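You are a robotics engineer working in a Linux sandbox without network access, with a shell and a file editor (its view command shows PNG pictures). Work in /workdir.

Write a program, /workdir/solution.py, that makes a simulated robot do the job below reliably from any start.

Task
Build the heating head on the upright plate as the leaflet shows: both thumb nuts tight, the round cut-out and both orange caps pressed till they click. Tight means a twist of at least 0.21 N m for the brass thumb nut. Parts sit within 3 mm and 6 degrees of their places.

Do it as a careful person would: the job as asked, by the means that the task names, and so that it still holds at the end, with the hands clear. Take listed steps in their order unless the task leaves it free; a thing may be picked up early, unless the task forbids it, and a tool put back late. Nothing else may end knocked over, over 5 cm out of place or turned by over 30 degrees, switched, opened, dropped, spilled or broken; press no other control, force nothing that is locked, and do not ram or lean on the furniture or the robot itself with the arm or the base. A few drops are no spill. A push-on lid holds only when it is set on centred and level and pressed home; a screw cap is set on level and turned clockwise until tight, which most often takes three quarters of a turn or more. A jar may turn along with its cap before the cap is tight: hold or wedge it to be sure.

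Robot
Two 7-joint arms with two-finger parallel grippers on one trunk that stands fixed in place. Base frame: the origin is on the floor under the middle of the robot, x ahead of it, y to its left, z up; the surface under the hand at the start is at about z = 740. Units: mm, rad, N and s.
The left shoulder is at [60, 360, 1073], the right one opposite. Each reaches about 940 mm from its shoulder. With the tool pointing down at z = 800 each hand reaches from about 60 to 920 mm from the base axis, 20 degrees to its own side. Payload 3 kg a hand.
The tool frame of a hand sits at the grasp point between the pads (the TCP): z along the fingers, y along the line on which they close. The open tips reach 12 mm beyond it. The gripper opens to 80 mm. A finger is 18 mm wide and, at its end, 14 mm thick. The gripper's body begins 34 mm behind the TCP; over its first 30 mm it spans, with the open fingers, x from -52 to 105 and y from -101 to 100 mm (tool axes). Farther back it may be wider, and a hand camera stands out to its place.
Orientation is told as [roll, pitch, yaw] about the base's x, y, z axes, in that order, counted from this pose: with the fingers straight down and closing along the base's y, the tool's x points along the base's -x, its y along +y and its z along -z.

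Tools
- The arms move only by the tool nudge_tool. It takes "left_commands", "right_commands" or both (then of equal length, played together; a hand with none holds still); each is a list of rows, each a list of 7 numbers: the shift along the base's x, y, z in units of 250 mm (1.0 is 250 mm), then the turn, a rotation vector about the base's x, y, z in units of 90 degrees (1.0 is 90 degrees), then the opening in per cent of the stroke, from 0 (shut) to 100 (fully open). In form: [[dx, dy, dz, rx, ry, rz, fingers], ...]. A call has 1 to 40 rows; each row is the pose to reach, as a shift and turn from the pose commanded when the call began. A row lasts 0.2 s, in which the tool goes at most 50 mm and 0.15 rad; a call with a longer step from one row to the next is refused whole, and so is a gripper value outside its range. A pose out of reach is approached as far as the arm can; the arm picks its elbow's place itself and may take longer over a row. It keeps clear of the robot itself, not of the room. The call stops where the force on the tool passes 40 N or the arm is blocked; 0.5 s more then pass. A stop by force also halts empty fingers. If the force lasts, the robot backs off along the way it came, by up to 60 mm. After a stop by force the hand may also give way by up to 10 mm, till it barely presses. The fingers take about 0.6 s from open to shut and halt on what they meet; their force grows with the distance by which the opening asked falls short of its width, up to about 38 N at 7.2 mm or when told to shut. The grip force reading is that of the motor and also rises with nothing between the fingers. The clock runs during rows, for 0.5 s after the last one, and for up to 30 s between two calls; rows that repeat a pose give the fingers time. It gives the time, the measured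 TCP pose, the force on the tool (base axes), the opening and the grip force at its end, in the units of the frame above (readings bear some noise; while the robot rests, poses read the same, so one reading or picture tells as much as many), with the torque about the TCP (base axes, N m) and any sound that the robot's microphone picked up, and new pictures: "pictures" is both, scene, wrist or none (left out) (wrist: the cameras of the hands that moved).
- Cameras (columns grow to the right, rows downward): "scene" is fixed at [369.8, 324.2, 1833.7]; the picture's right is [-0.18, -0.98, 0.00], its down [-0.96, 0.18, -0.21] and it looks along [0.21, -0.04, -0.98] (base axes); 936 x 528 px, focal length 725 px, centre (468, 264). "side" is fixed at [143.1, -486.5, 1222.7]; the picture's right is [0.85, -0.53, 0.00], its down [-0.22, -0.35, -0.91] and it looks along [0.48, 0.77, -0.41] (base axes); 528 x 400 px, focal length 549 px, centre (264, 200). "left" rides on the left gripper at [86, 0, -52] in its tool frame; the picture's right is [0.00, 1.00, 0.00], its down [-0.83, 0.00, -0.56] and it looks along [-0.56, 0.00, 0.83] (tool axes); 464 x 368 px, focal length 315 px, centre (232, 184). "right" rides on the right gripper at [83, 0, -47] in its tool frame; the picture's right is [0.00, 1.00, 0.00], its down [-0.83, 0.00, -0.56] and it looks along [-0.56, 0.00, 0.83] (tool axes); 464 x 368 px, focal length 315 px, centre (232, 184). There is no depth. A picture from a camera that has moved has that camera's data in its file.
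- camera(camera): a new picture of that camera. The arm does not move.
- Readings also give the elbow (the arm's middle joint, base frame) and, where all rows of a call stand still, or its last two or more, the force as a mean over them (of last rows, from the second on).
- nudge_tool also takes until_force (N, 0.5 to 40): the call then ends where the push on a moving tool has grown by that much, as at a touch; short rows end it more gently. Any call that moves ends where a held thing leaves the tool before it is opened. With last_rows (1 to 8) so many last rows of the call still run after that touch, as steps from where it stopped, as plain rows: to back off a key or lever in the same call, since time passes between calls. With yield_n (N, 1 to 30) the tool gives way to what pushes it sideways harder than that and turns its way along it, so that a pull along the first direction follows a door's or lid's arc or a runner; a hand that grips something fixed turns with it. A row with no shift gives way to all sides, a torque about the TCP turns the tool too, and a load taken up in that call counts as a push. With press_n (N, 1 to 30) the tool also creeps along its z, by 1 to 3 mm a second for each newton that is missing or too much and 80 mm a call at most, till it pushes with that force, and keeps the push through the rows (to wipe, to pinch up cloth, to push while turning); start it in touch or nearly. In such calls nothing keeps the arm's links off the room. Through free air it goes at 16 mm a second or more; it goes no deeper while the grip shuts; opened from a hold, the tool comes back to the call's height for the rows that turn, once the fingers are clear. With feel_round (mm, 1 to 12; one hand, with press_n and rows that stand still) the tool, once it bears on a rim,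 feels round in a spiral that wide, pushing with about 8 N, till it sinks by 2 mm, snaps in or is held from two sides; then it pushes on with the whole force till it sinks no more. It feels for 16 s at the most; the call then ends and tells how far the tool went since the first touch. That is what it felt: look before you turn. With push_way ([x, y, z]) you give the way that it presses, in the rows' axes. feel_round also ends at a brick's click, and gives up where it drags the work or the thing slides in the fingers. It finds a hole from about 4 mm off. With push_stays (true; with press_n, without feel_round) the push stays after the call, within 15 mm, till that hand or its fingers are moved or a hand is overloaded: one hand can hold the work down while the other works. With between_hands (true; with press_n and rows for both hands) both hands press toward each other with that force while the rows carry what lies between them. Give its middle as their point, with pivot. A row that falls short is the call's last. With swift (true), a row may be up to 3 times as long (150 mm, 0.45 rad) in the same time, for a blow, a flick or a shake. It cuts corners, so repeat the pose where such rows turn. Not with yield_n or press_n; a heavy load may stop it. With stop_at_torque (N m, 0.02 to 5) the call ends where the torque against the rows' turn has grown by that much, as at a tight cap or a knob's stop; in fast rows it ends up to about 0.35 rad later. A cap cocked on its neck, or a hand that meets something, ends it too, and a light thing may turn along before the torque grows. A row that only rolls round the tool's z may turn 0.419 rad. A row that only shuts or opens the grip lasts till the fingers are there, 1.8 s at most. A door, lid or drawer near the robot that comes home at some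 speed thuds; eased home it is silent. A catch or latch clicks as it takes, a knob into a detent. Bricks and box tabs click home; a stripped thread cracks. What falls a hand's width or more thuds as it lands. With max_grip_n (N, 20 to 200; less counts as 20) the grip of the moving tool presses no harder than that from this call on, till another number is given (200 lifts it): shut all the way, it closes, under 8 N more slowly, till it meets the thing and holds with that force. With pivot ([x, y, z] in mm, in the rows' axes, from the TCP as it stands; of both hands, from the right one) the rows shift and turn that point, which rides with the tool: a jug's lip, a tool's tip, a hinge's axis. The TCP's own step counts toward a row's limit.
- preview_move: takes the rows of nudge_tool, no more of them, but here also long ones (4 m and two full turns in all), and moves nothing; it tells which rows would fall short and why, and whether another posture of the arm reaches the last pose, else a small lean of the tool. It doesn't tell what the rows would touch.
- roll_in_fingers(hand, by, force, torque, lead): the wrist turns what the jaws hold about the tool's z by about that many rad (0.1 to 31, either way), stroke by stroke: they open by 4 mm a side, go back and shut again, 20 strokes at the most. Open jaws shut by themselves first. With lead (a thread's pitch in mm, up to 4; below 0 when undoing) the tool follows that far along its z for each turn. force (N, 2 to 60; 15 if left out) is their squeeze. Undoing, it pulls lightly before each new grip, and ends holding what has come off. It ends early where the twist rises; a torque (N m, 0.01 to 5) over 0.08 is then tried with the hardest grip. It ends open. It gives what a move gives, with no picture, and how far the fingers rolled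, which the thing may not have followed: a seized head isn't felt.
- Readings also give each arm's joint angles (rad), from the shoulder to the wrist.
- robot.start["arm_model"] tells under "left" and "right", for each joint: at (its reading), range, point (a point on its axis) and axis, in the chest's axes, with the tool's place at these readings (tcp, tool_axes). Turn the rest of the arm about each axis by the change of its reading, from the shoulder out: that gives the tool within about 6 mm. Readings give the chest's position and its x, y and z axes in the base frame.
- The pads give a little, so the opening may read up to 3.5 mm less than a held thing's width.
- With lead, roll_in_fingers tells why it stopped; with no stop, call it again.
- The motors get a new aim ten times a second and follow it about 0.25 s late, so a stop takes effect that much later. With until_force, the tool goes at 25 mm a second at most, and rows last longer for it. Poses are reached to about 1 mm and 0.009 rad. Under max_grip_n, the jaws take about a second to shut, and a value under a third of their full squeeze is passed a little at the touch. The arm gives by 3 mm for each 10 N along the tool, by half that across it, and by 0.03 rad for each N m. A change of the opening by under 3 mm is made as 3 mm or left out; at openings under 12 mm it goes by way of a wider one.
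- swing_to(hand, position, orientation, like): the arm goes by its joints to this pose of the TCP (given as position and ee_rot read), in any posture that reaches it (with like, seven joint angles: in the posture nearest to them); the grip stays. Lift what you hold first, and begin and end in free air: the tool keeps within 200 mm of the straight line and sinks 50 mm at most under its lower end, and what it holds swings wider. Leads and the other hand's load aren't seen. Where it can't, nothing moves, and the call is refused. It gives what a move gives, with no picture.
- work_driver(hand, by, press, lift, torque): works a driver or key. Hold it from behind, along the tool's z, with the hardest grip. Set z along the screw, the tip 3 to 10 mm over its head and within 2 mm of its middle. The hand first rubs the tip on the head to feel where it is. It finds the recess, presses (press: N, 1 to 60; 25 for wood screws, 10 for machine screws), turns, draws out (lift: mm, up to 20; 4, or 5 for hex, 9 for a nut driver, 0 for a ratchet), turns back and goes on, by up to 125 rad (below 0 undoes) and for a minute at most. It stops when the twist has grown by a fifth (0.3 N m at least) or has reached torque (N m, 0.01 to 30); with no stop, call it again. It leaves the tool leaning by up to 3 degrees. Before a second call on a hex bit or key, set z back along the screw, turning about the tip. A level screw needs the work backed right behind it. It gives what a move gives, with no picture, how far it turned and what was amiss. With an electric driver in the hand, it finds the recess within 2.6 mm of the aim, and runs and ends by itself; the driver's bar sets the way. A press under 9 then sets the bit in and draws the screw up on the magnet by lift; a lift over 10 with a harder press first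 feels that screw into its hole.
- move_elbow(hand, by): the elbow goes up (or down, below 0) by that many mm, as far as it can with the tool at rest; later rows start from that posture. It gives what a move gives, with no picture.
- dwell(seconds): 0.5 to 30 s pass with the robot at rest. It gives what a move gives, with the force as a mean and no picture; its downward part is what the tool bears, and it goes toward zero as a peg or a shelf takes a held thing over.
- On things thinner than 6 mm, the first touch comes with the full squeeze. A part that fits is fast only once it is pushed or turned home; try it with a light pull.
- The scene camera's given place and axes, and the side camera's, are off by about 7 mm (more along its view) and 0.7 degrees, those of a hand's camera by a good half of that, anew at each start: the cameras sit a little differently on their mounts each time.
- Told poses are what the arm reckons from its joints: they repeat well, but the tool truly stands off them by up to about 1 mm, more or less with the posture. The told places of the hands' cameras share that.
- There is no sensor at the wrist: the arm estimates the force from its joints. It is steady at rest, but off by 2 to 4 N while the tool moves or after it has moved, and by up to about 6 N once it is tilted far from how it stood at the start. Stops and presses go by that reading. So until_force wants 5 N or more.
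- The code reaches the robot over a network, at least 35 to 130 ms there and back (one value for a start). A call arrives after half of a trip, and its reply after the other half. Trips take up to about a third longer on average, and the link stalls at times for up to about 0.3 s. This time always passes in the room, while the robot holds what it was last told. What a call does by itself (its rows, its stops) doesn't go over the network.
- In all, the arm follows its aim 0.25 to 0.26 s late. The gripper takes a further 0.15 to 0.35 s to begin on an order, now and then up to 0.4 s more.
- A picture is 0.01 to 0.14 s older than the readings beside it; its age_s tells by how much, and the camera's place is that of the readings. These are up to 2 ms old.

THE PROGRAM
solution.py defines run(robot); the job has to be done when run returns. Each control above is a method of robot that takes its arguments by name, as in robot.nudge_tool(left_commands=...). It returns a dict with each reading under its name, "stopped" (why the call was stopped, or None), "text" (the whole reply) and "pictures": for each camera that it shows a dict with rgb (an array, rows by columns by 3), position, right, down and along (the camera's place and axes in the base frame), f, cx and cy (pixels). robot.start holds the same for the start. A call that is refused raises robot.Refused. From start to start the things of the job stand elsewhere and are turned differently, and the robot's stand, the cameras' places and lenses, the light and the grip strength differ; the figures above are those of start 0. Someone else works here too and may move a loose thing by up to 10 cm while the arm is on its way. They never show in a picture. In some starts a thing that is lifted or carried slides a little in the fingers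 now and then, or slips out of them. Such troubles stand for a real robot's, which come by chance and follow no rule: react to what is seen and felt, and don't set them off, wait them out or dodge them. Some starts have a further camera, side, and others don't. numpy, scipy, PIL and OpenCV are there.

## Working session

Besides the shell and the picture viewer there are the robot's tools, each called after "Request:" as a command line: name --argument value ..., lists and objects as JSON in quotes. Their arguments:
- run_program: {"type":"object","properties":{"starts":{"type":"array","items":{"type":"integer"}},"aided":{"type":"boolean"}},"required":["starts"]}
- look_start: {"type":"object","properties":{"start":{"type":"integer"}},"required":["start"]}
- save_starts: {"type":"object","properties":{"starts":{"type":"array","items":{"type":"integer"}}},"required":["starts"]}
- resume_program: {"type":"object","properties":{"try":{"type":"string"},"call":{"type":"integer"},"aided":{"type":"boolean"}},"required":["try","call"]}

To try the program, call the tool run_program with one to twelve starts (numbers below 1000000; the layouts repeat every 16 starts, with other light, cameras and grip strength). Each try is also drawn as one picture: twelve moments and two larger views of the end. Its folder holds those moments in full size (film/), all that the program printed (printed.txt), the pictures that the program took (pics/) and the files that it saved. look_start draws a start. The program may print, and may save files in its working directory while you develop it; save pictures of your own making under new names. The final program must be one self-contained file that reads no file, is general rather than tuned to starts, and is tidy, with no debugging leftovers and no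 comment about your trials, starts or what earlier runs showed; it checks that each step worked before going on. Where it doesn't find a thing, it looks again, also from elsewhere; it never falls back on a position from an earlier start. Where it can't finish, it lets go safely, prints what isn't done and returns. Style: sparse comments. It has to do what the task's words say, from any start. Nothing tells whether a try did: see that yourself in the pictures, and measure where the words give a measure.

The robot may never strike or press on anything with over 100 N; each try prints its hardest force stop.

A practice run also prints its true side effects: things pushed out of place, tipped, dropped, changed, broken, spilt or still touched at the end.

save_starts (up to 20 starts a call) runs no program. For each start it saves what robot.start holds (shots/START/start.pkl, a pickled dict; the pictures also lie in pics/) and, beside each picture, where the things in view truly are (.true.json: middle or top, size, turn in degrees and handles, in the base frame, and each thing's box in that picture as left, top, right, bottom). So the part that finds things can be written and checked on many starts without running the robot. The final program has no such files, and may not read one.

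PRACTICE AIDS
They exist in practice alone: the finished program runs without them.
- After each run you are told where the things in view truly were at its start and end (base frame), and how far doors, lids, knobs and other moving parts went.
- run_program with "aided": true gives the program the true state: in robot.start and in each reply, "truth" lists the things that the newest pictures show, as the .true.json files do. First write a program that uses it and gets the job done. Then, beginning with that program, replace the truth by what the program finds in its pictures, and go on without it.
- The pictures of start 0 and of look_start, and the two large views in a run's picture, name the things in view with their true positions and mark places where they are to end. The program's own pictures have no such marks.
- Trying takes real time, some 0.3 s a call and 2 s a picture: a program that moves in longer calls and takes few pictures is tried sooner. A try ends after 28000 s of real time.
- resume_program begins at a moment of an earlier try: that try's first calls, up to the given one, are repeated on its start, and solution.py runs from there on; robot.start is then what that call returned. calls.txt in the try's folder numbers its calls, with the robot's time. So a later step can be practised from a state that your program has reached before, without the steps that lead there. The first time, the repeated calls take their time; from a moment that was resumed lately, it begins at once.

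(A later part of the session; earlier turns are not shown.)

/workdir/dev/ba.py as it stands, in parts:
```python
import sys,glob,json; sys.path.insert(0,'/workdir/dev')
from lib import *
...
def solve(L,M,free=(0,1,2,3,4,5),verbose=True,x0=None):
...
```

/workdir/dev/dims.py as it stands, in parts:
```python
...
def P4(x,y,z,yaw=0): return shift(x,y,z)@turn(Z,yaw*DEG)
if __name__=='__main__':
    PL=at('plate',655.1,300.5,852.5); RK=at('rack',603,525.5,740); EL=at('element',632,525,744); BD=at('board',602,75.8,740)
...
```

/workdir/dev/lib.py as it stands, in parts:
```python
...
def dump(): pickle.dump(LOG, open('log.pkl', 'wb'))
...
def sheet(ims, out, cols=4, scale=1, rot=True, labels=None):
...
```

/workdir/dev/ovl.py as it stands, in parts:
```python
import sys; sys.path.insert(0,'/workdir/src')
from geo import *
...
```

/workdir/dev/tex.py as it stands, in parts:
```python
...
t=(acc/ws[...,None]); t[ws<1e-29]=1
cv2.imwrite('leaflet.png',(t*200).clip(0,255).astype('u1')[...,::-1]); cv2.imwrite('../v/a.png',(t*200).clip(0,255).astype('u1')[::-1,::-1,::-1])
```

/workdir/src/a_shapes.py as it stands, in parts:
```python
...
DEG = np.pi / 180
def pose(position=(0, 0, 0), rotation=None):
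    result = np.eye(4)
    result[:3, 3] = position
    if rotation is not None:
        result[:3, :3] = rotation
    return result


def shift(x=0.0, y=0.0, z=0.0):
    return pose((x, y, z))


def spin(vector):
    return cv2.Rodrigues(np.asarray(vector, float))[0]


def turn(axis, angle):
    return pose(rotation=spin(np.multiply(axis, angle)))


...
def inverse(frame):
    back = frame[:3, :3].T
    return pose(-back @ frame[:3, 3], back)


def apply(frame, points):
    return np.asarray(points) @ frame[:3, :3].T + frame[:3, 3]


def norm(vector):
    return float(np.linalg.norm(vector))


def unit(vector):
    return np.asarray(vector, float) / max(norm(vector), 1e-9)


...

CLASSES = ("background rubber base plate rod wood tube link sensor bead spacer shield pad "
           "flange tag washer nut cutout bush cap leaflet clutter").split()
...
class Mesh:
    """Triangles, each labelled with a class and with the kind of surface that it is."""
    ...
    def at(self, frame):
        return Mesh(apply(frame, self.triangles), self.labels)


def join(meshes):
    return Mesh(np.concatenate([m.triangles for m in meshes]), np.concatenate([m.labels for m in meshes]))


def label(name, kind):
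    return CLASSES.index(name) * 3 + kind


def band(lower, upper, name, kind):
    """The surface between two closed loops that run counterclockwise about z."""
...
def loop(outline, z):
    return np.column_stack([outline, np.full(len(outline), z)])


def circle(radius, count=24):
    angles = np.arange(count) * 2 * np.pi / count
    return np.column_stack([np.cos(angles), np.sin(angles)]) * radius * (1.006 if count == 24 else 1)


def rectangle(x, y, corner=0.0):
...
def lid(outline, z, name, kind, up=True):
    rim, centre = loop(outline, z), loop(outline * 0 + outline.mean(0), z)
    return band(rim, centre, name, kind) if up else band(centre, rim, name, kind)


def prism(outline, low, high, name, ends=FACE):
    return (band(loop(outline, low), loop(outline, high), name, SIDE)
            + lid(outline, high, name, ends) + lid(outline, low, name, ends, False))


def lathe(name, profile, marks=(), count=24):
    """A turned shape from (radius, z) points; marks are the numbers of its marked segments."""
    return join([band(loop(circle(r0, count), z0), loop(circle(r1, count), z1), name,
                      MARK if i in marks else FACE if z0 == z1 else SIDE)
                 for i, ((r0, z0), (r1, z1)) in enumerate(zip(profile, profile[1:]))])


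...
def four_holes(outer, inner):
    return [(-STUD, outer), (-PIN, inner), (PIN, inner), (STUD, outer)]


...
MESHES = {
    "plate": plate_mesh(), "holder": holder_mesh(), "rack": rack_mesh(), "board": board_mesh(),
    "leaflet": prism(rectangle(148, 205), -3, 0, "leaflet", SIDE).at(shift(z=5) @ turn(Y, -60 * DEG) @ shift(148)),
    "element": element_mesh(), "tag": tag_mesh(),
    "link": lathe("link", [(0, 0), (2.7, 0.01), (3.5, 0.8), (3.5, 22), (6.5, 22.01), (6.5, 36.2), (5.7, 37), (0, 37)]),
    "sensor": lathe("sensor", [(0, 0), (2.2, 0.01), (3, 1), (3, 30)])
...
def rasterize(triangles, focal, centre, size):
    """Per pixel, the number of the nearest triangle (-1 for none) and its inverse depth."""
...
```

View /workdir/v/a.png

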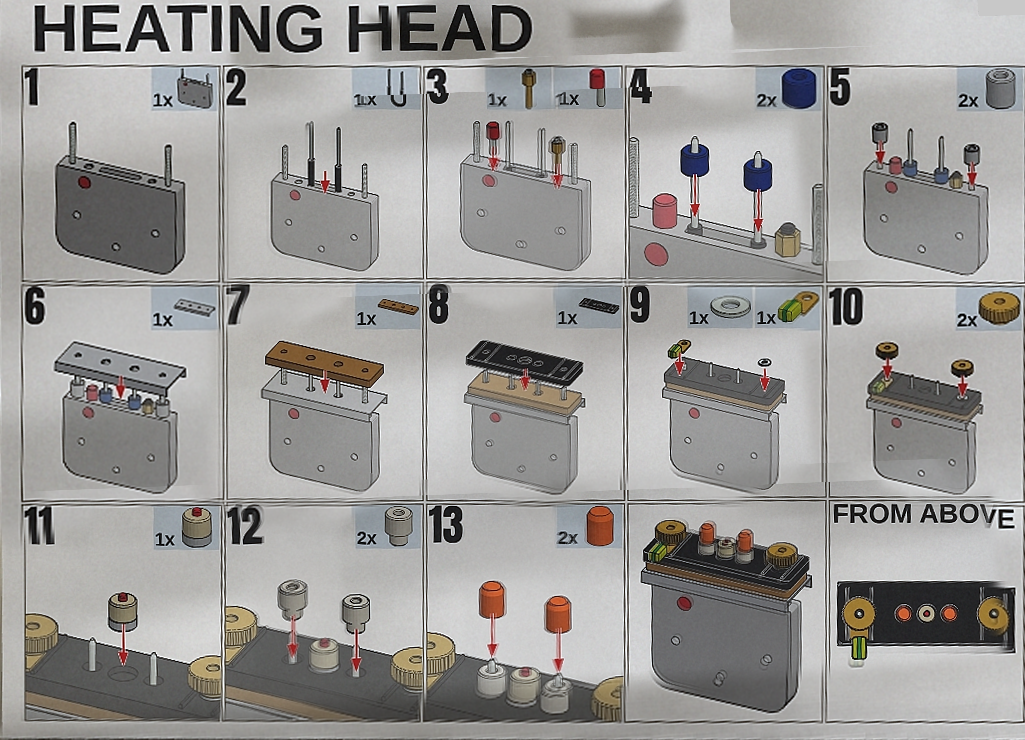

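```bash
cd /workdir; sed -i 's/rectangle(148, 205), -3, 0/rectangle(148.5, 210), -3, 0/; s/@ shift(148))/@ shift(148.5))/' src/a_shapes.py
cd dev; python3 - <<'E'
import cv2,numpy as np
t=cv2.imread('leaflet.png')
t=cv2.copyMakeBorder(t,0,0,24,0,cv2.BORDER_REPLICATE); t[:,:24]=t[:,-19:-7][:,::-1].repeat(2,1)[::-1]*0+np.median(t[100:600,-16:-6],axis=(0,1))
t[:,-6:]=t[:,-8:-7]; t[:5]=t[6:7]
cv2.imwrite('leaflet.png',t)
E
cat > synth.py <<'E'
import os; os.environ['OPENBLAS_NUM_THREADS']='1'
import sys,time,pickle; sys.path.insert(0,'/workdir/src'); sys.path.insert(0,'/workdir/dev')
from a_shapes import *
import a_shapes as S
f4=np.float32
# name: (srgb colour, metal, gloss, colour jitter, texture)
MAT=dict(table=((170,158,135),0,0,.06,'cloud'),wood=((170,122,70),0,.02,.07,'grain'),pad=((168,117,62),0,.03,.06,'spots'),base=((88,47,34),0,.05,.08,'cloud'),
 alu=((152,150,152),.55,.3,.04,'alu'),holder=((160,156,154),.4,.2,.04,'alu'),steel=((150,148,150),.6,.6,.04,'alu'),zinc=((165,170,163),.85,1.,.04,'speck'),washer=((150,154,150),.8,1.,.04,'alu'),
 brass=((170,122,28),.8,.9,.08,None),flange=((40,37,37),0,.06,.05,'cloud'),tube=((24,23,21),0,.05,.05,None),black=((30,29,28),0,.08,.05,None),rubber=((42,40,39),0,.01,.04,None),
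 finger=((185,186,188),0,.05,.04,None),blue=((30,52,130),0,.15,.10,None),orange=((210,90,38),0,.08,.07,None),red=((185,30,36),0,.08,.08,None),button=((135,22,24),0,.08,.08,None),
 cream=((175,155,115),0,.05,.04,None),white=((195,190,182),0,.1,.03,None),yellow=((170,172,25),0,.08,.08,None),green=((22,135,72),0,.08,.08,None),paper=((200,194,190),0,0,.03,'leaflet'),card=((190,184,180),0,0,.03,None),
 tape=((175,168,162),0,0,.04,'text'),wall=((180,175,172),0,0,.06,'cloud'),floor=((40,110,90),0,0,.2,'patch'),bench=((32,32,36),0,.02,.1,None),robot=((205,205,208),0,.15,.04,None),
 clip=((205,155,25),0,.06,.06,None),junk0=((0,0,0),0,.1,0,None),junk1=((0,0,0),0,.1,0,None),junk2=((0,0,0),.5,.5,0,None))
MI={k:i for i,k in enumerate(MAT)}; TEX=[v[4] for v in MAT.values()]
def nrm(T):
    N=np.cross(T[:,1]-T[:,0],T[:,2]-T[:,0]); return N/(np.linalg.norm(N,axis=1,keepdims=True)+1e-12)
class Vis:
    def __init__(s,*pieces,crease=.8):
        s.T=np.concatenate([m.triangles for m,_ in pieces]); s.mat=np.concatenate([np.full(len(m.triangles),MI[n]) for m,n in pieces])
        N=nrm(s.T); V=np.repeat(N[:,None],3,1).reshape(-1,3); key=np.unique(np.round(s.T.reshape(-1,3),2),axis=0,return_inverse=True)[1].ravel()
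        out=V.copy(); o=np.argsort(key); 
        if crease<1:
          for g in np.split(o,np.flatnonzero(np.diff(key[o]))+1):
            n=V[g]; u=np.unique(np.round(n,3),axis=0); out[g]=((n@u.T)>crease)@u
        s.N=(out/np.linalg.norm(out,axis=1,keepdims=True)).reshape(-1,3,3)
        P=s.T.reshape(-1,3); s.c=(P.min(0)+P.max(0))/2; s.r=np.linalg.norm(P-s.c,axis=1).max()
W='background'
def La(profile,count=24): return lathe(W,profile,count=count)
def ring(r,h,bore,cb,c): return La([(cb,0),(r-c,0),(r,c),(r,h-c),(r-c,h),(cb,h),(bore,h-(cb-bore)),(bore,cb-bore),(cb,0)])
def Bx(x,y,z0,z1,c=0,at=(0,0)): return prism(rectangle(x,y,c)+at,z0,z1,W)
def holed(hx,hy,z0,z1,holes,corner=0):
    """plate with holes (x,y,outline,depth or None)"""
    out=[band(loop(rectangle(hx,hy,corner),z0),loop(rectangle(hx,hy,corner),z1),W,0)]
    holes=sorted(holes,key=lambda h:h[0]); cuts=[-hy]+[(a[0]+a[1][:,1].max()+b[0]+b[1][:,1].min())/2 for a,b in zip(holes,holes[1:])]+[hy]
    for (y,o,depth),lo,hi in zip(holes,cuts,cuts[1:]):
        R=rectangle(hx,hy,corner); R=np.c_[R[:,0],R[:,1].clip(lo,hi)]
        if corner: R[np.isclose(R[:,1],lo)&(lo>-hy),0]=np.sign(R[np.isclose(R[:,1],lo)&(lo>-hy),0])*hx; R[np.isclose(R[:,1],hi)&(hi<hy),0]=np.sign(R[np.isclose(R[:,1],hi)&(hi<hy),0])*hx
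        c=o.mean(0)+(0,y); I=o+(0,y); ang=lambda P:np.arctan2(P[:,1]-c[1],P[:,0]-c[0])
        A=np.unique(np.round(np.r_[ang(R),ang(I)],6))
        def hit(P):
            d=np.c_[np.cos(A),np.sin(A)]; e=np.roll(P,-1,0)-P; k=np.abs(e).sum(1)>1e-9; n=np.c_[e[:,1],-e[:,0]][k]; den=d@n.T
            return c+d*np.where(den>1e-9,((P[k]-c)*n).sum(1)/np.where(den>1e-9,den,1),1e9).min(1)[:,None]
        O,J=hit(R),hit(I); zb=z0 if depth is None else z1-depth
        out+=[band(loop(O,z1),loop(J,z1),W,0),band(loop(I,z1),loop(I,zb),W,0)]
        out+=[band(loop(J,z0),loop(O,z0),W,0)] if depth is None else [lid(I,zb,W,0),lid(R,z0,W,0,False)]
    return join(out)
C16=lambda r:circle(r,20)*1.008
def rivets(pts,z): return join([La([(3.2,z),(2.6,z+.7),(1.2,z+1.1),(0,z+1.2)],10).at(shift(x,y)) for x,y in pts])
def knurl():
    o=circle(14,72)*np.where(np.arange(72)%3==0,.955,1.003)[:,None]
    return band(loop(o*.96,5),loop(o,5.7),W,0)+band(loop(o,5.7),loop(o,14.3),W,0)+band(loop(o,14.3),loop(o*.96,15),W,0)+band(loop(o*.96,15),loop(circle(3.7,72),15),W,0)+band(loop(circle(7,72),5),loop(o*.96,5),W,0)
def sub(m,name): k=m.labels//3==CLASSES.index(name); return Mesh(m.triangles[k],m.labels[k])
def tagvis():
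    r=circle(8); b=np.vstack([r[18:],r[:7],[(-19,8),(-19,-8)]]); A=np.arctan2(b[:,1],b[:,0]); A=np.unique(np.r_[A,np.linspace(-3.1,3.1,20)]); d=np.c_[np.cos(A),np.sin(A)]
    e=np.roll(b,-1,0)-b; n=np.c_[e[:,1],-e[:,0]]; den=d@n.T; O=d*np.where(den>1e-9,(b*n).sum(1)/np.where(den>1e-9,den,1),1e9).min(1)[:,None]; J=d*3.4
    blade=join([band(loop(O,0),loop(O,1.8),W,0),band(loop(O,1.8),loop(J,1.8),W,0),band(loop(J,1.8),loop(J,0),W,0),band(loop(J,0),loop(O,0),W,0)])
    F=shift(z=5)@turn(Y,90*DEG); o=rectangle(5,6,2.5)
    sl=join([lid(o*.75,-38,W,0,False),band(loop(o*.75,-38),loop(o,-36.8),W,0),band(loop(o,-36.8),loop(o,-20.2),W,0),band(loop(o,-20.2),loop(o*.75,-19),W,0),lid(o*.75,-19,W,0)])
    return Vis((blade,'brass'),(sl.at(F),'yellow'),(Bx(5.1,1.6,-38.1,-18.9).at(F),'green'))
H4=lambda:[(y,C16(r),None) for y,r in four_holes(3.5,5.4)]
side=lambda r,x,y,z:lid(circle(r,16),0,W,0).at(shift(x,y,z)@turn(Y,np.sign(x)*90*DEG))
VIS=dict(
 plate=Vis((holed(11,70,-100,0,[(-37,C16(3.5),32),(37,C16(4),25),(0,rectangle(4.5,23.5,3),63)]),'alu'),(sub(MESHES['plate'],'rod'),'zinc'),(side(7,-11.05,37,-14),'red'),(join([side(3.7,x,y,-55) for x in(-11.05,11.05) for y in(-41,41)]),'black')),
 holder=Vis((holed(21.5,80.5,10,40,[(0,rectangle(11.4,70.5),25)]),'holder'),(Bx(45,95,0,10,1.5),'base'),(rivets([(x,y) for x in(-36,36) for y in(-86,86)],10),'washer'),(Bx(6,36,10,10.1,0,(-33,0)),'tape')),
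 rack=Vis((holed(24,80,0,34,[(y,C16(r)-(4,0),d) for y,r,d in[(-62,4.8,8),(-22,4.8,8),(22,3.8,20),(62,3.4,28)]]).at(shift(-24))+holed(24,80,0,34,[(0,rectangle(4.7,24)+(6,0),30)]).at(shift(24)),'wood'),(rivets([(34,-66),(34,66)],34),'washer')),
 board=Vis((sub(MESHES['board'],'wood'),'wood'),(sub(MESHES['board'],'rod')+rivets([(34,0)],8),'washer')),
 leaflet=Vis((MESHES['leaflet'],'paper'),(Bx(90,150,0,2,0,(100,0))+Bx(130,150,-2,0,0,(130,0)).at(shift(190)@turn(Y,-104*DEG)),'card')),
 element=Vis((sub(MESHES['element'],'tube'),'tube'),(sub(MESHES['element'],'rod'),'zinc')),tag=tagvis(),
 link=Vis((La([(0,0),(2.7,0),(3.5,.8),(3.5,22)]),'zinc'),(La([(3.5,22),(6,22),(6.5,22.5),(6.5,36.2),(5.7,37),(0,37)]),'red')),
 sensor=Vis((La([(0,0),(2.2,0),(3,1),(3,30)])+La([(0,30),(6.7,30),(6.7,41.7),(5.7,42.5),(0,42.5)],6),'brass'),(La([(3.9,42.5),(3.9,45.3),(3.3,46),(0,46)]),'black')),
 bead=Vis((ring(7.5,13,2.5,3.4,.7),'blue')),spacer=Vis((ring(8,18,3.6,4.4,.7),'steel')),washer=Vis((ring(7.9,1.8,3.3,3.5,.2),'washer')),
 nut=Vis((knurl()+La([(3.7,15),(3.1,14.4),(3.1,.6),(3.7,0),(7,0),(7,5)]),'brass'),crease=.93),
 cutout=Vis((La([(0,0),(7.2,0),(8,.8),(8,6)]),'steel'),(La([(8,6),(7.9,6),(7.9,16.1),(7.3,16.8),(0,16.8)]),'cream'),(La([(2.5,16.8),(2.5,19.5),(2.2,19.8),(0,19.8)]),'button')),
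 bush=Vis((La([(3,0),(4.5,0),(4.5,8),(7.5,8),(7.5,18.3),(6.8,19),(3.4,19),(2.5,18.1),(2.5,.5),(3,0)]),'white')),
 cap=Vis((La([(0,12),(2.2,12),(2.2,1),(3.2,0),(6.2,0),(6.5,.3),(6.5,14),(4.7,16),(0,16)]),'orange')),
 shield=Vis((holed(26.5,74,10,12,H4())+Bx(1,74,0,10,0,(25.5,0))+Bx(1,74,0,10,0,(-25.5,0)),'steel')),pad=Vis((holed(22,72,0,10,H4(),3),'pad')),
 flange=Vis((holed(25,74,0,10,H4()+[(0,C16(8.4),4)],6)+join([Bx(21,1,10,13,0,(0,y)) for y in(-66.5,-45.5,45.5,66.5)]),'flange')))
LAB=dict(MESHES); LAB['plate']=MESHES['plate']+prism(rectangle(11,70),-100,-74,'plate'); LAB['leaflet']=MESHES['leaflet']+Mesh(VIS['leaflet'].T[VIS['leaflet'].mat==MI['card']],label('leaflet',0))
def add(name,vis,cls,kind=0):
    VIS[name]=vis; LAB[name]=Mesh(vis.T,label(cls,kind))
r0=np.random.default_rng(0)
def fingervis(r):
    a=9+r.normal(0,.15); t=7.7+r.normal(0,.2); c=r.uniform(1,3); across=turn(X,-90*DEG); y1=r.uniform(.8,2.2); y0=r.uniform(-.4,.2)
    cen=np.array([0,-2.9]); O=rectangle(a,9.15,.2)+cen; I=rectangle(a-r.uniform(0,1),9.15-r.uniform(0,1),c)+cen
    pad=join([band(loop(I,y0+1),loop(O,y1+1),W,0),band(loop(O,y1+1),loop(O,t),W,0),lid(O,t,W,0),lid(I,y0+1,W,0,False)]); g=r.uniform(1,2)
    for sx in(-1,1):
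        for sz in(-1,1):
            Q=np.clip((I-cen)*(sx,sz),g*.4,None)*(sx,sz)+cen; Q2=np.clip((I-cen)*(sx,sz)*.97,g,None)*(sx,sz)+cen
            pad+=band(loop(Q2,y0),loop(Q,y0+1),W,0)+lid(Q2,y0,W,0,False)
    pad=pad.at(across); k=t+r.uniform(4.2,5)
    tip=prism(rectangle(a-.2,9.1)+cen,t,k,W).at(across)
    body=band(loop(rectangle(10.5,5)+(0,21+r.normal()),-24),loop(rectangle(a-.2,(k-t+1)/2)+(0,(k+t-1)/2),-6.3),W,0)+prism(rectangle(10.5,5)+(0,21),-40,-24,W)
    return Vis((pad,'rubber'),(tip+body,'finger'),crease=1),Mesh(pad.triangles,label('rubber',0))+tip+body
for i in range(12): VIS[f'finger{i}'],LAB[f'finger{i}']=fingervis(r0); LAB[f'finger{i}'].labels=np.where(LAB[f'finger{i}'].labels<3,0,LAB[f'finger{i}'].labels)
add('knob',Vis((La([(0,0),(11,0),(11,2.5),(10,2.6),(9,15),(8,16),(0,16)],18),'black'),(Bx(3.5,.6,16,16.1,0,(4,0)),'white'),crease=.97),'clutter')
add('clip',Vis((Bx(14,6,5,11,1)+Bx(4,6,0,5,1,(10,0))+Bx(4,6,0,5,1,(-10,0)),'clip')),'clutter')
add('motor',Vis((Bx(38,19,0,30,6),'steel'),(Bx(6,20,0,32,5,(44,0))+Bx(4,4,30,30.2,2,(10,0)),'black'),(La([(2,0),(2,15),(0,15)],8).at(shift(-38,0,15)@turn(Y,-90*DEG)),'zinc')),'clutter')
add('sink',Vis((Bx(20,12,0,3)+join([Bx(.7,12,3,22,0,(x,0)) for x in np.linspace(-19,19,9)]),'alu')),'clutter')
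for i in range(40):
    ps=[]
    for j in range(r0.integers(1,5)):
        h=r0.uniform(3,30); m=Bx(*r0.uniform(3,35,2),0,h,r0.choice([0,2])) if r0.random()<.7 else La([(0,0),(q:=r0.choice([r0.uniform(2,4),r0.uniform(10,25)]),0),(q,h),(0,h)],12)
        ps.append((m.at(shift(*r0.normal(0,12,2),j*r0.uniform(0,5))@turn(Z,r0.choice([0,r0.uniform(0,6)]))),r0.choice(['junk0','junk1','junk2','green','black'])))
    add(f'junk{i}',Vis(*ps),'clutter')
def grid(x0,x1,y0,y1,n):
    xs=np.linspace(x0,x1,n+1); ys=np.linspace(y0,y1,n+1)
    return join([lid(np.array([(b,d),(a,d),(a,c),(b,c)]),0,W,0) for a,b in zip(xs,xs[1:]) for c,d in zip(ys,ys[1:])])
add('robot',Vis((La([(0,0),(70,0),(70,20),(55,60),(55,200),(40,260),(0,280)],16),'robot'),(La([(56,120),(56,135)],16),'black')),W)
add('bench',Vis((Bx(90,300,-30,25),'bench')),W)
LEAF=(cv2.imread('/workdir/dev/leaflet.png')[...,::-1]/f4(200)).astype(f4)**2.2
LEAFS=[cv2.GaussianBlur(LEAF,(0,0),s) for s in(.3,.8,1.5)]
TXT=np.full((48,288),255,'u1'); cv2.putText(TXT,'HEATING HEAD',(14,37),0,1.17,25,4,cv2.LINE_AA); TXT=TXT/f4(255)
def noise(n,s,r): 
    k=np.fft.fftfreq(n); K=k[:,None]**2+k**2; a=np.fft.ifft2(np.fft.fft2(r.normal(size=(n,n)))*np.exp(-K*(2*np.pi*s)**2/2)).real; return (a/a.std()).astype(f4)
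NZ=noise(256,2,r0); NZ=(NZ*.35+noise(256,6,r0)*.55+noise(256,16,r0)*.75); N1=noise(256,2,r0)
def samp(t,u,v,border=cv2.BORDER_WRAP):
    n=len(u); m=-n%1024; u=np.pad(u.astype(f4),(0,m)).reshape(-1,1024); v=np.pad(v.astype(f4),(0,m)).reshape(-1,1024)
    if border==cv2.BORDER_WRAP: u%=256; v%=256
    o=cv2.remap(t,u,v,cv2.INTER_LINEAR,borderMode=border); return o.reshape(n+m,-1)[:n].squeeze(-1) if t.ndim==2 else o.reshape(n+m,-1)[:n]
HEIGHT=dict(element=120,link=37,sensor=46,bead=13,spacer=18,shield=12,pad=10,flange=13,tag=10,washer=1.8,nut=15,cutout=19.8,bush=19,cap=16)
WIDTH=dict(element=42,link=13,sensor=12.5,bead=15,spacer=16,shield=53,pad=44,flange=50,tag=12,washer=15.8,nut=28,cutout=16,bush=15,cap=13)
ORDER=[('element',0,-63),('link',37,-22),('sensor',-37,-30),('bead',19,1),('bead',-19,1),('spacer',56,0),('spacer',-56,0),('shield',0,8),('pad',0,20),('flange',0,30),('tag',56,40),('washer',-56,40),
 ('nut',56,41.8),('nut',-56,41.8),('cutout',0,36),('bush',19,32),('bush',-19,32),('cap',19,51),('cap',-19,51)]
R0=pose(rotation=np.diag([-1.,1,-1])); MOUNT=pose((86.35,0,-52.1),np.array([(0,1,0),(-.827,0,-.562),(-.562,0,.827)]).T)
def jit(r,t,a): return pose(r.normal(0,t,3),spin(r.normal(0,a*DEG,3)))
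def rest(name,F,z):
    F=F.copy(); F[2,3]+=z-apply(F,VIS[name].T.reshape(-1,3))[:,2].min(); return F
def loose(name,r,xy,z):
    u=r.random(); tilt=0
    if name in('cap','cutout'): tilt=90 if u<.8 else 0 if u<.93 else 180
    elif name in('link','sensor'): tilt=0 if u<.72 else 84 if u<.97 else 180
    elif name=='element': tilt=90
    elif name in('tag','washer'): tilt=0 if u<.6 else r.uniform(5,55) if u<.9 else 180
    elif name in('bead','spacer','bush','nut'): tilt=0 if u<.8 else 90 if u<.93 else 180
    elif u>.95: tilt=180
    ax=turn(Z,r.uniform(0,7)) if name in('tag','sensor') else np.eye(4)
    return rest(name,shift(*xy)@turn(Z,r.uniform(0,7))@turn(Y,tilt*DEG)@ax,z)
def scene(r):
    I=[]; P=shift(655,300,853)@turn(Z,r.normal(0,.03)); RK=shift(602+r.normal(0,15),525+r.normal(0,15),740)@turn(Z,r.normal(0,.05)); B=shift(602+r.normal(0,15),75+r.normal(0,15),740)@turn(Z,r.normal(0,.05))
    LF=shift(r.uniform(760,880),r.uniform(230,480),740)@turn(Z,r.normal(0,.1))
    I+=[('plate',P),('holder',P@shift(z=-113)),('rack',RK),('board',B),('leaflet',LF)]
    k=0 if r.random()<.2 else r.integers(0,20); mode=r.choice(['look','plate','grasp','hold'],p=[.42,.18,.12,.28]); held=None; foci=[]; lo=[]
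    if k==19 and mode in('hold',): k=18
    hot=np.array([r.uniform(350,850),r.uniform(-130,850)]); taken=[]
    def ground(xy,rad):
        for F,hx,hy,z in((P,24,83,None),(RK,48,80,774),(B,48,84,748),(P,45,95,750),(LF@shift(100),95,210,None)):
            q=np.abs(apply(inverse(F),[*xy,0])[:2])-(hx,hy)
            if q.max()<-3 and rad<30 and z: return z
            if q.max()<rad*.7: return None
        return 740
    def spot(rad,near=None):
        for t in range(30):
            xy=near+r.normal(0,25,2) if near is not None and t<10 else hot+r.normal(0,45,2) if r.random()<.4 else np.array([r.uniform(320,860),r.uniform(-140,880)])
            z=ground(xy,rad)
            if z and all(np.hypot(*(xy-c))>(rad+q)*(.55 if max(rad,q)>50 else .95) for c,q in taken): break
        taken.append((xy,rad)); return xy,z or 740
    es=jit(r,.4,.6) if k<8 else jit(r,.15,.1); dz=r.normal(0,.8)
    for i,(n,y,z) in enumerate(ORDER):
        F=P@(es if n in('element','bead','cap') else np.eye(4))@shift(0,y,z+(dz if n in('element','bead','cap') else 0))@jit(r,.2,.2 if n in('shield','pad','flange','element') else 1)
        if n=='tag': F=F@turn(Z,r.normal(0,.07))
        elif n not in('element','shield','pad','flange'): F=F@turn(Z,r.uniform(0,7))
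        if i<k:
            if i==k-1 and r.random()<.25: F=F@shift(z=r.uniform(0,max(3,48-z) if n!='element' else 30))@jit(r,0,2 if n in('shield','pad','flange','element') else 6)
            I.append((n,F)); foci.append((apply(F,VIS[n].c),1+3*(i>=k-2)))
        elif i==k and mode=='hold': held=(n,F)
        else:
            if n=='element' and r.random()<.9: F=RK@shift(30,0,4)@jit(r,.5,1.5)
            elif n=='bush' and r.random()<.7: F=RK@shift(-28,-22 if y>0 else -62,26)@jit(r,.2,1)
            elif n in('tag','washer') and r.random()<.15: F=B@shift(26,50 if n=='tag' else -50,16)@turn(Z,r.normal(0,.2))
            else: F=loose(n,r,*spot(VIS[n].r*(1 if VIS[n].r>50 else .8),B[:2,3] if n in('tag','washer') and r.random()<.75 else None))
            I.append((n,F)); lo.append((n,F))
    for n in r.choice(['bead','spacer','washer','nut','cutout','bush','cap','link','sensor','tag'],r.integers(0,5)):
        F=loose(n,r,*spot(VIS[n].r*.8)); I.append((n,F)); lo.append((n,F))
    junk=[]
    for n in list(r.choice(['knob','clip','motor','sink'],r.integers(0,4)))+[f'junk{j}' for j in r.integers(0,40,r.integers(0,4))]:
        xy,z=spot(VIS[n].r); F=shift(*xy,z)@turn(Z,r.uniform(0,7)); I.append((n,F)); junk.append((n,F))
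    if r.random()<.5: I+=[('bench',shift(r.uniform(60,160),r.uniform(0,500),740)),('robot',shift(60,r.uniform(200,500),765))]
    if r.random()<.2: I.append(('robot',shift(r.uniform(300,700),r.uniform(-300,-100),r.uniform(800,1000))@jit(r,0,60)))
    yaw=r.uniform(-np.pi,np.pi) if r.random()<.6 else r.choice([0,90,-90])*DEG+r.normal(0,.1); width=r.choice([80,r.uniform(0,80)]); M=MOUNT@jit(r,2,.8)
    if mode in('look','plate') or (mode=='grasp' and not lo):
        u=r.random()
        if mode=='plate': T=apply(P,(0,r.uniform(-65,65),r.uniform(-10,55))); d=r.uniform(100,260)
        elif u<.62 and lo:
            n,F=lo[r.integers(len(lo))]; T=apply(F,VIS[n].c+r.uniform(-1,1,3)*np.ptp(VIS[n].T.reshape(-1,3),axis=0)*.4); d=np.exp(r.uniform(np.log(95),np.log(450)))
        elif u<.70 and junk: n,F=junk[0]; T=apply(F,VIS[n].c); d=r.uniform(130,450)
        else:
            F,s=[(P@shift(z=-60),(40,80,50)),(RK@shift(z=30),(50,80,20)),(B@shift(z=8),(50,85,2)),(LF@turn(Y,-60*DEG)@shift(80),(100,220,1)),(shift(600,400,740),(450,700,1))][r.choice(5,p=[.25,.15,.15,.3,.15])]
            T=apply(F,r.uniform(-1,1,3)*s); d=r.uniform(130,480)
        R=turn(Z,yaw)@turn(Y,r.uniform(-28,40)*DEG)@turn(X,r.normal(0,.1))@R0
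        ray=unit([r.uniform(-.6,.6),r.uniform(-.45,.45),1]); H=R.copy(); H[:3,3]=T-apply(R@M,ray*d); foc=[T]
    else:
        n,F=held if held else lo[r.integers(len(lo))]
        up=F[2,2]>.7; flat=n in('shield','pad','flange')
        if held:
            tilt=r.choice([0,r.normal(0,.25)],p=[.7,.3]) if n not in('cap','cutout') else r.choice([-45*DEG+r.normal(0,.2),r.normal(0,.3)],p=[.75,.25])
            gy=r.choice([-90,90])*DEG if flat else r.choice([0,180])*DEG if n in('element','tag') else r.choice([yaw,np.pi/2,-np.pi/2])
            gz=dict(element=r.uniform(100,122),link=r.uniform(30,42),sensor=r.uniform(37,48),washer=r.uniform(10,12.5),bush=r.uniform(17,26)).get(n,r.uniform(11.5,19))
            if n in('cap','cutout'): gz=r.uniform(8,20)
            F=F if flat or n in('element','tag') else pose(F[:3,3])
            G=shift(r.uniform(-32,-24) if n=='tag' else 0,r.normal(0,15) if flat else 0,gz)@turn(Z,gy)@turn(Y,tilt)@R0@shift(r.normal(0,1.5),r.normal(0,.2))@turn(Y,r.normal(0,.06))
            if r.random()<.65: F=shift(r.normal(0,2),r.normal(0,2))@F; F[2,3]=max(F[2,3],(853+(57 if n not in('element','link','sensor','cutout') else 0)))+r.uniform(-8,25)
            else: xy,z=spot(20); F=shift(*xy,z+r.choice([r.uniform(0,30),r.uniform(30,220)]))@turn(Z,r.uniform(0,7))@turn(Y,r.choice([0,r.uniform(-1.6,1.6)]) if n in('cap','cutout') else r.normal(0,.1))@pose(rotation=F[:3,:3])
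            H=F@G; width=WIDTH[n]-r.uniform(0,2); I.append((n,F@turn(Z,0 if flat or n in('element','tag') else r.normal(0,.1)+gy)))
            foc=[apply(F,VIS[n].c+r.uniform(-1,1,3)*np.ptp(VIS[n].T.reshape(-1,3),axis=0)*.45),apply(F,(0,0,r.uniform(-15,5))),H[:3,3]]
        else:
            c=apply(F,VIS[n].c); H=shift(*(c+r.normal(0,2,3)))@shift(z=r.uniform(5,50)+(50 if n=='element' else 0))@turn(Z,yaw)@turn(Y,r.choice([0,r.uniform(-.5,.9)]))@R0
            width=min(80,WIDTH[n]+r.uniform(4,40)); foc=[c,c,H[:3,3]]
    fn=f'finger{r.integers(12)}'; I+=[(fn,H@shift(y=width/2)),(fn,H@turn(Z,np.pi)@shift(y=width/2))]
    if r.random()<.12: foc=foc+[apply(H,(0,r.choice([-1,1])*(width/2+4),3))]*2
    return I,H@M,foc
GRID={}
def render(I,CAM,f,centre,size,r,ss=2):
    """centre: principal point in crop pixel coordinates"""
    inv=inverse(CAM); w,h=size[0]*ss,size[1]*ss; F=f*ss; c=(np.array(centre)+.5)*ss-.5
    pl=np.array([(1,0,c[0]/F),(-1,0,(w-c[0])/F),(0,1,c[1]/F),(0,-1,(h-c[1])/F)]); pl/=np.linalg.norm(pl,axis=1,keepdims=True)
    I=[(n,A,inv@A) for n,A in I]; I=[(n,A,Q) for n,A,Q in I if (pl@apply(Q,VIS[n].c)).min()>-VIS[n].r]
    u,v=np.meshgrid(np.arange(w,dtype=f4),np.arange(h,dtype=f4)); ray=np.stack([(u-f4(c[0]))/f4(F),(v-f4(c[1]))/f4(F),np.ones_like(u)],-1).reshape(-1,3)@CAM[:3,:3].T.astype(f4); eye=CAM[:3,3].astype(f4)
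    t=(740-eye[2])/np.minimum(ray[:,2],-.02); Pw=eye+ray*t[:,None]; mat=np.zeros(w*h,int); N=np.zeros((w*h,3),f4); N[:,2]=1
    mat[Pw[:,0]>r.uniform(1000,1150)]=MI['wall']; mat[Pw[:,1]>r.uniform(900,1050)]=MI['wall']; mat[Pw[:,0]<r.uniform(150,300)]=MI[r.choice(['floor','bench','wall'])]
    L=Pw.copy(); lab=np.zeros(w*h,'u1'); isf=np.zeros(w*h,bool)
    if I:
        T=np.concatenate([apply(Q,VIS[n].T) for n,A,Q in I]); idx,iz=rasterize(T,F,c,(w,h)); idx=idx.ravel(); iz=iz.ravel(); k=np.flatnonzero((idx>=0)&(iz*t>.999)); ti=idx[k]
        used,ti=np.unique(ti,return_inverse=True); Tw=apply(CAM,T[used]); Nw=np.concatenate([VIS[n].N@A[:3,:3].T for n,A,Q in I])[used]
        own=np.concatenate([np.full(len(VIS[n].T),i) for i,(n,A,Q) in enumerate(I)])[used]
        Pw[k]=eye+ray[k]/iz[k,None].astype(f4); mat[k]=np.concatenate([VIS[n].mat for n,A,Q in I])[used][ti]
        E=np.stack([Tw[:,1]-Tw[:,0],Tw[:,2]-Tw[:,0],nrm(Tw)],1); G=np.linalg.solve(E,np.stack([Nw[:,1]-Nw[:,0],Nw[:,2]-Nw[:,0],0*Nw[:,0]],1)).astype(f4)
        N[k]=Nw[:,0].astype(f4)[ti]+np.einsum('ni,nij->nj',Pw[k]-Tw[:,0].astype(f4)[ti],G[ti]); o=own[ti]
        for i in np.unique(own):
            q=k[o==i]; n,A,_=I[i]; A=inverse(A@shift(z=5)@turn(Y,-60*DEG) if n=='leaflet' else A); L[q]=apply(A,Pw[q]); isf[q]=n.startswith('finger')
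        idx,iz=rasterize(np.concatenate([apply(Q,LAB[n].triangles) for n,A,Q in I]),F,c,(w,h)); idx=idx.ravel(); k=np.flatnonzero((idx>=0)&(iz.ravel()*t>.999)); lab[k]=np.concatenate([LAB[n].labels for n,A,Q in I])[idx[k]]
    col=np.array([m[0] for m in MAT.values()],f4)/255
    for j in('junk0','junk1'): col[MI[j]]=np.array([(30,140,60),(200,200,200),(30,30,32),(120,120,125),(90,45,35),(20,90,50),(220,215,200),(190,30,30),(205,160,30)][r.integers(9)])/255*r.uniform(.8,1.1)
    col[MI['junk2']]=r.uniform(.4,.7)
    J=np.array([m[3] for m in MAT.values()])[:,None]; col=(col*np.exp(r.normal(0,1,col.shape)*J*.55+r.normal(0,.06,(len(col),1))))**2.2
    if r.random()<.15: col[0]*=np.exp(r.normal(0,.12,3)+r.normal(0,.3))
    met=(np.array([m[1] for m in MAT.values()])*r.uniform(.6,1.3,len(col))).clip(0,1).astype(f4); glo=(np.array([m[2] for m in MAT.values()])*r.uniform(.3,1.6,len(col))).astype(f4)
    alb=col.astype(f4)[mat]; dist=np.median(np.linalg.norm(Pw[::97]-eye,axis=1))
    for m in np.flatnonzero(np.bincount(mat)):
        tx=TEX[m]
        if not tx: continue
        q=np.flatnonzero(mat==m); x,y,z=L[q].T; a,b=r.uniform(0,256,2); g=1
        if tx=='cloud': s=r.uniform(.15,.6); g=1+r.uniform(.02,.1)*samp(NZ,(x+z)*s+a,(y+z*.7)*s+b)
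        elif tx=='patch': alb[q[samp(NZ,x*.3+a,y*.3+b)>.3]]=.3
        elif tx=='grain': g=1+r.uniform(.04,.17)*samp(NZ,(x+z)*r.uniform(.8,2.5)+a+y*r.normal(0,.15),y*.2+b)
        elif tx=='spots': g=1-r.uniform(.05,.2)*(samp(N1,(x+z)*1.3+a,(y+z)*1.3+b)-.6).clip(0)+.04*samp(NZ,x+a,y+b)
        elif tx=='alu':
            g=1+r.uniform(0,.05)*samp(NZ,(x+z)*2+a,(y+z*.3)*2+b); s=r.choice([.03,.1,.3])*(np.abs(N[q,2])>.9)+.02
            N[q,0]+=s*samp(NZ,(x+z)*2+b,y*.7+a); N[q,1]+=s*samp(NZ,(x+z)*2+a,y*.7+b)
        elif tx=='speck':
            g=1+r.uniform(.05,.25)*samp(N1,(x-y)*3+a,z*r.uniform(1.5,4)+b); N[q,2]+=r.choice([.05,.15,.4])*np.sin(z*r.uniform(4,6.5)); N[q,0]+=.12*samp(N1,(x-y)*3+b,z*3+a)
        elif tx=='text': g=samp(TXT,(36-y)*4,(-27-x)*4,cv2.BORDER_REPLICATE)
        elif tx=='leaflet':
            c3=samp(LEAFS[min(2,int(dist/150))],(y+210)*2.5,x*2.5,cv2.BORDER_REPLICATE); c3[z<-.5]=r.uniform(.7,1); alb[q]*=c3[:,r.permutation(3)] if r.random()<.08 else c3; continue
        alb[q]*=np.asarray(g,f4).clip(.05)[...,None]
    N/=np.sqrt((N*N).sum(1))[:,None]; ray/=np.sqrt((ray*ray).sum(1))[:,None]; dn=(ray*N).sum(1); Rf=ray-2*dn[:,None]*N
    Ls=np.c_[r.normal(0,.6,(3,2)),np.ones(3)]; Ls[2]=-ray[len(ray)//2]+r.normal(0,.3,3)
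    if r.random()<.25: Ls[0]=ray[len(ray)//2+w//2]*(1,1,-1)+r.normal(0,.15,3)
    Ls=(Ls/np.linalg.norm(Ls,axis=1,keepdims=True)).astype(f4); kl=(r.uniform(0,1,3)*(.6,.4,.3)).astype(f4); amb=r.uniform(.35,1); hs=r.uniform(.2,.45)
    shade=(amb*(1-hs+hs*N[:,2])+(N@Ls.T).clip(0)@kl)/(amb+Ls[:,2].clip(0)@kl)
    tint=np.exp(r.normal(0,.03,3)+np.array([.06,0,-.1])*r.uniform(0,1.5)).astype(f4); shade=shade[:,None]*(1+(tint-1)*(1-N[:,2:]))
    up=1/(1+np.exp(-Rf[:,2:]*f4(r.uniform(3,12)))); env=(col[0]/col[0].mean()*r.uniform(.45,1.05)).astype(f4)*(1-up)+up*(r.uniform(.5,1.3)+(r.uniform(-.45,.3))*Rf[:,2:].clip(0))*np.exp(r.normal(0,.03,3)).astype(f4)
    a,b=r.uniform(0,256,2); env*=np.exp(r.uniform(.05,.35)*samp(NZ,Rf[:,0]*25+Rf[:,2]*15+a,Rf[:,1]*25+b))[:,None]
    spec=np.exp((Rf@Ls.T-1)*np.exp(r.uniform(np.log(8),np.log(90),3)).astype(f4))@(r.uniform(0,1,3)*(9,5,1.5)).astype(f4)
    mm=met[mat][:,None]; gg=glo[mat][:,None]
    img=alb*((1-mm)*shade+mm*(env+gg*spec[:,None]))+(1-mm)*gg*(.12*spec[:,None]+.04*env*(1+4*(1+dn[:,None]).clip(0,1)**3))*(mm<.1)
    hz=Pw[:,2].reshape(h,w); ppm=F/dist; hz=np.where(isf.reshape(h,w),np.median(hz),hz).astype(f4); ao=np.ones((h,w),f4); small=cv2.resize(hz,(w//4,h//4),interpolation=cv2.INTER_NEAREST)
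    for rad,kk in((r.uniform(1.5,4),r.uniform(.1,.6)),(r.uniform(6,16),r.uniform(.15,.9))):
        acc=np.zeros_like(small); n=12; sh=r.normal(0,.4,2)
        for j in range(n):
            d=rad*ppm/4*np.sqrt((j+.5)/n)*1.5; dx,dy=d*(np.cos(j*2.4)+sh[0]),d*(np.sin(j*2.4)+sh[1])
            dz=cv2.warpAffine(small,np.array([[1,0,dx],[0,1,dy]]),small.shape[::-1],flags=cv2.INTER_NEAREST,borderMode=cv2.BORDER_REPLICATE)-small
            acc+=(dz/rad).clip(0,1)/(1+(dz/rad/6)**2)
        acc=cv2.GaussianBlur(acc/n,(0,0),max(.5,rad*ppm/4*.22)); ao*=1-kk*cv2.resize(acc,(w,h))*(.4+.6*np.abs(N[:,2]).reshape(h,w)+.3)
    ao=ao.ravel().clip(.12); ao[isf]=r.uniform(.6,1.3)
    hole=(lab%3==2)&~np.isin(mat,[MI[k] for k in('red','black','steel','zinc','tube')])|(lab%3==2)&np.isin(lab//3,[CLASSES.index(k) for k in('spacer','shield')])&(mat!=MI['zinc'])
    ao[hole]*=np.where(np.isin(lab[hole]//3,[14,15]),r.uniform(.5,1),r.uniform(.08,.6))
    s=r.uniform(.05,.25); a,b=r.uniform(0,256,2); sd=samp(NZ,(Pw[:,0]+Pw[:,2]*.4)*s+a,(Pw[:,1]-Pw[:,2]*.3)*s+b); ao*=1-r.uniform(0,.5)/(1+np.exp(-(sd-r.normal(.3,.5))*r.uniform(1,7)))
    img*=ao[:,None]*f4(np.exp(r.normal(0.03,.15))); img=img.clip(0); p=r.uniform(2,5); img=(img/(1+img**p)**(1/p))**f4(1/2.2); img=img.reshape(h,w,3)
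    if ss>1:
        box=cv2.resize(img,size,interpolation=cv2.INTER_AREA)
        if r.random()<.4: ch=(np.indices(size[::-1]).sum(0)%2==0)[...,None] if r.random()<.0 else None; box=.5*box+.25*(img[::2,::2]+img[1::2,1::2])
        img=box
    return (img*255+.5).clip(0,255).astype('u1'),lab.reshape(h,w)
def sample(r,size=144):
    while True:
        I,CAM,foc=scene(r)
        if CAM[2,3]<770: continue
        out=[]; f=314.7*np.exp(r.normal(0,.04))
        for T in [foc[j] for j in r.permutation(len(foc))[:2]]:
            q=apply(inverse(CAM),T)
            if q[2]<40: continue
            uv=q[:2]/q[2]*f+(231.5,183.5)+r.normal(0,14,2); o=(uv-size/2).clip(-10,(474-size,385-size))
            out.append(render(I,CAM,f,(231.5,183.5)-o,(size,size),r))
        if out: return out
PAL=np.random.default_rng(3).integers(40,255,(22,3)); PAL[0]=0
PAL[1:]=[(70,70,70),(120,50,30),(150,150,190),(0,255,255),(170,120,60),(90,0,120),(255,0,0),(255,200,0),(0,60,255),(255,0,255),(120,200,160),(255,150,90),(60,110,90),(170,255,0),(255,150,200),(255,255,0),(0,200,0),(255,255,255),(255,100,0),(100,100,160),(200,0,100)]
def colour(lab): return (PAL[lab//3]*np.array([.7,1,.35])[lab%3][...,None]).astype('u1')
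if __name__=='__main__':
    if sys.argv[1]=='show':
        from lib import sheet
        r=np.random.default_rng(int(sys.argv[2])); t=time.time(); o=[]
        while len(o)<72: o+=sample(r)
        print((time.time()-t)/len(o)); sheet([a for a,b in o[:72]],'../v/a.png',cols=12); sheet([colour(b)[::2,::2] for a,b in o[:72]],'../v/b.png',cols=12)
    else:
        r=np.random.default_rng(int(sys.argv[2])); os.makedirs('/workdir/data',exist_ok=True)
        for s in range(int(sys.argv[3])):
            o=[]
            while len(o)<1000:
                try: o+=[(cv2.imencode('.jpg',a,[cv2.IMWRITE_JPEG_QUALITY,98,cv2.IMWRITE_JPEG_SAMPLING_FACTOR,cv2.IMWRITE_JPEG_SAMPLING_FACTOR_444])[1].tobytes(),cv2.imencode('.png',b)[1].tobytes()) for a,b in sample(r)]
                except np.linalg.LinAlgError: pass
            pickle.dump(o,open(f'/workdir/data/tmp{sys.argv[2]}','wb')); os.rename(f'/workdir/data/tmp{sys.argv[2]}',f'/workdir/data/syn_{sys.argv[2]}_{s}.pkl')
E
time python3 synth.py show 1
```

```text
0.04093794690238105
real	0m3.891s
user	0m3.760s
sys	0m0.084s
```

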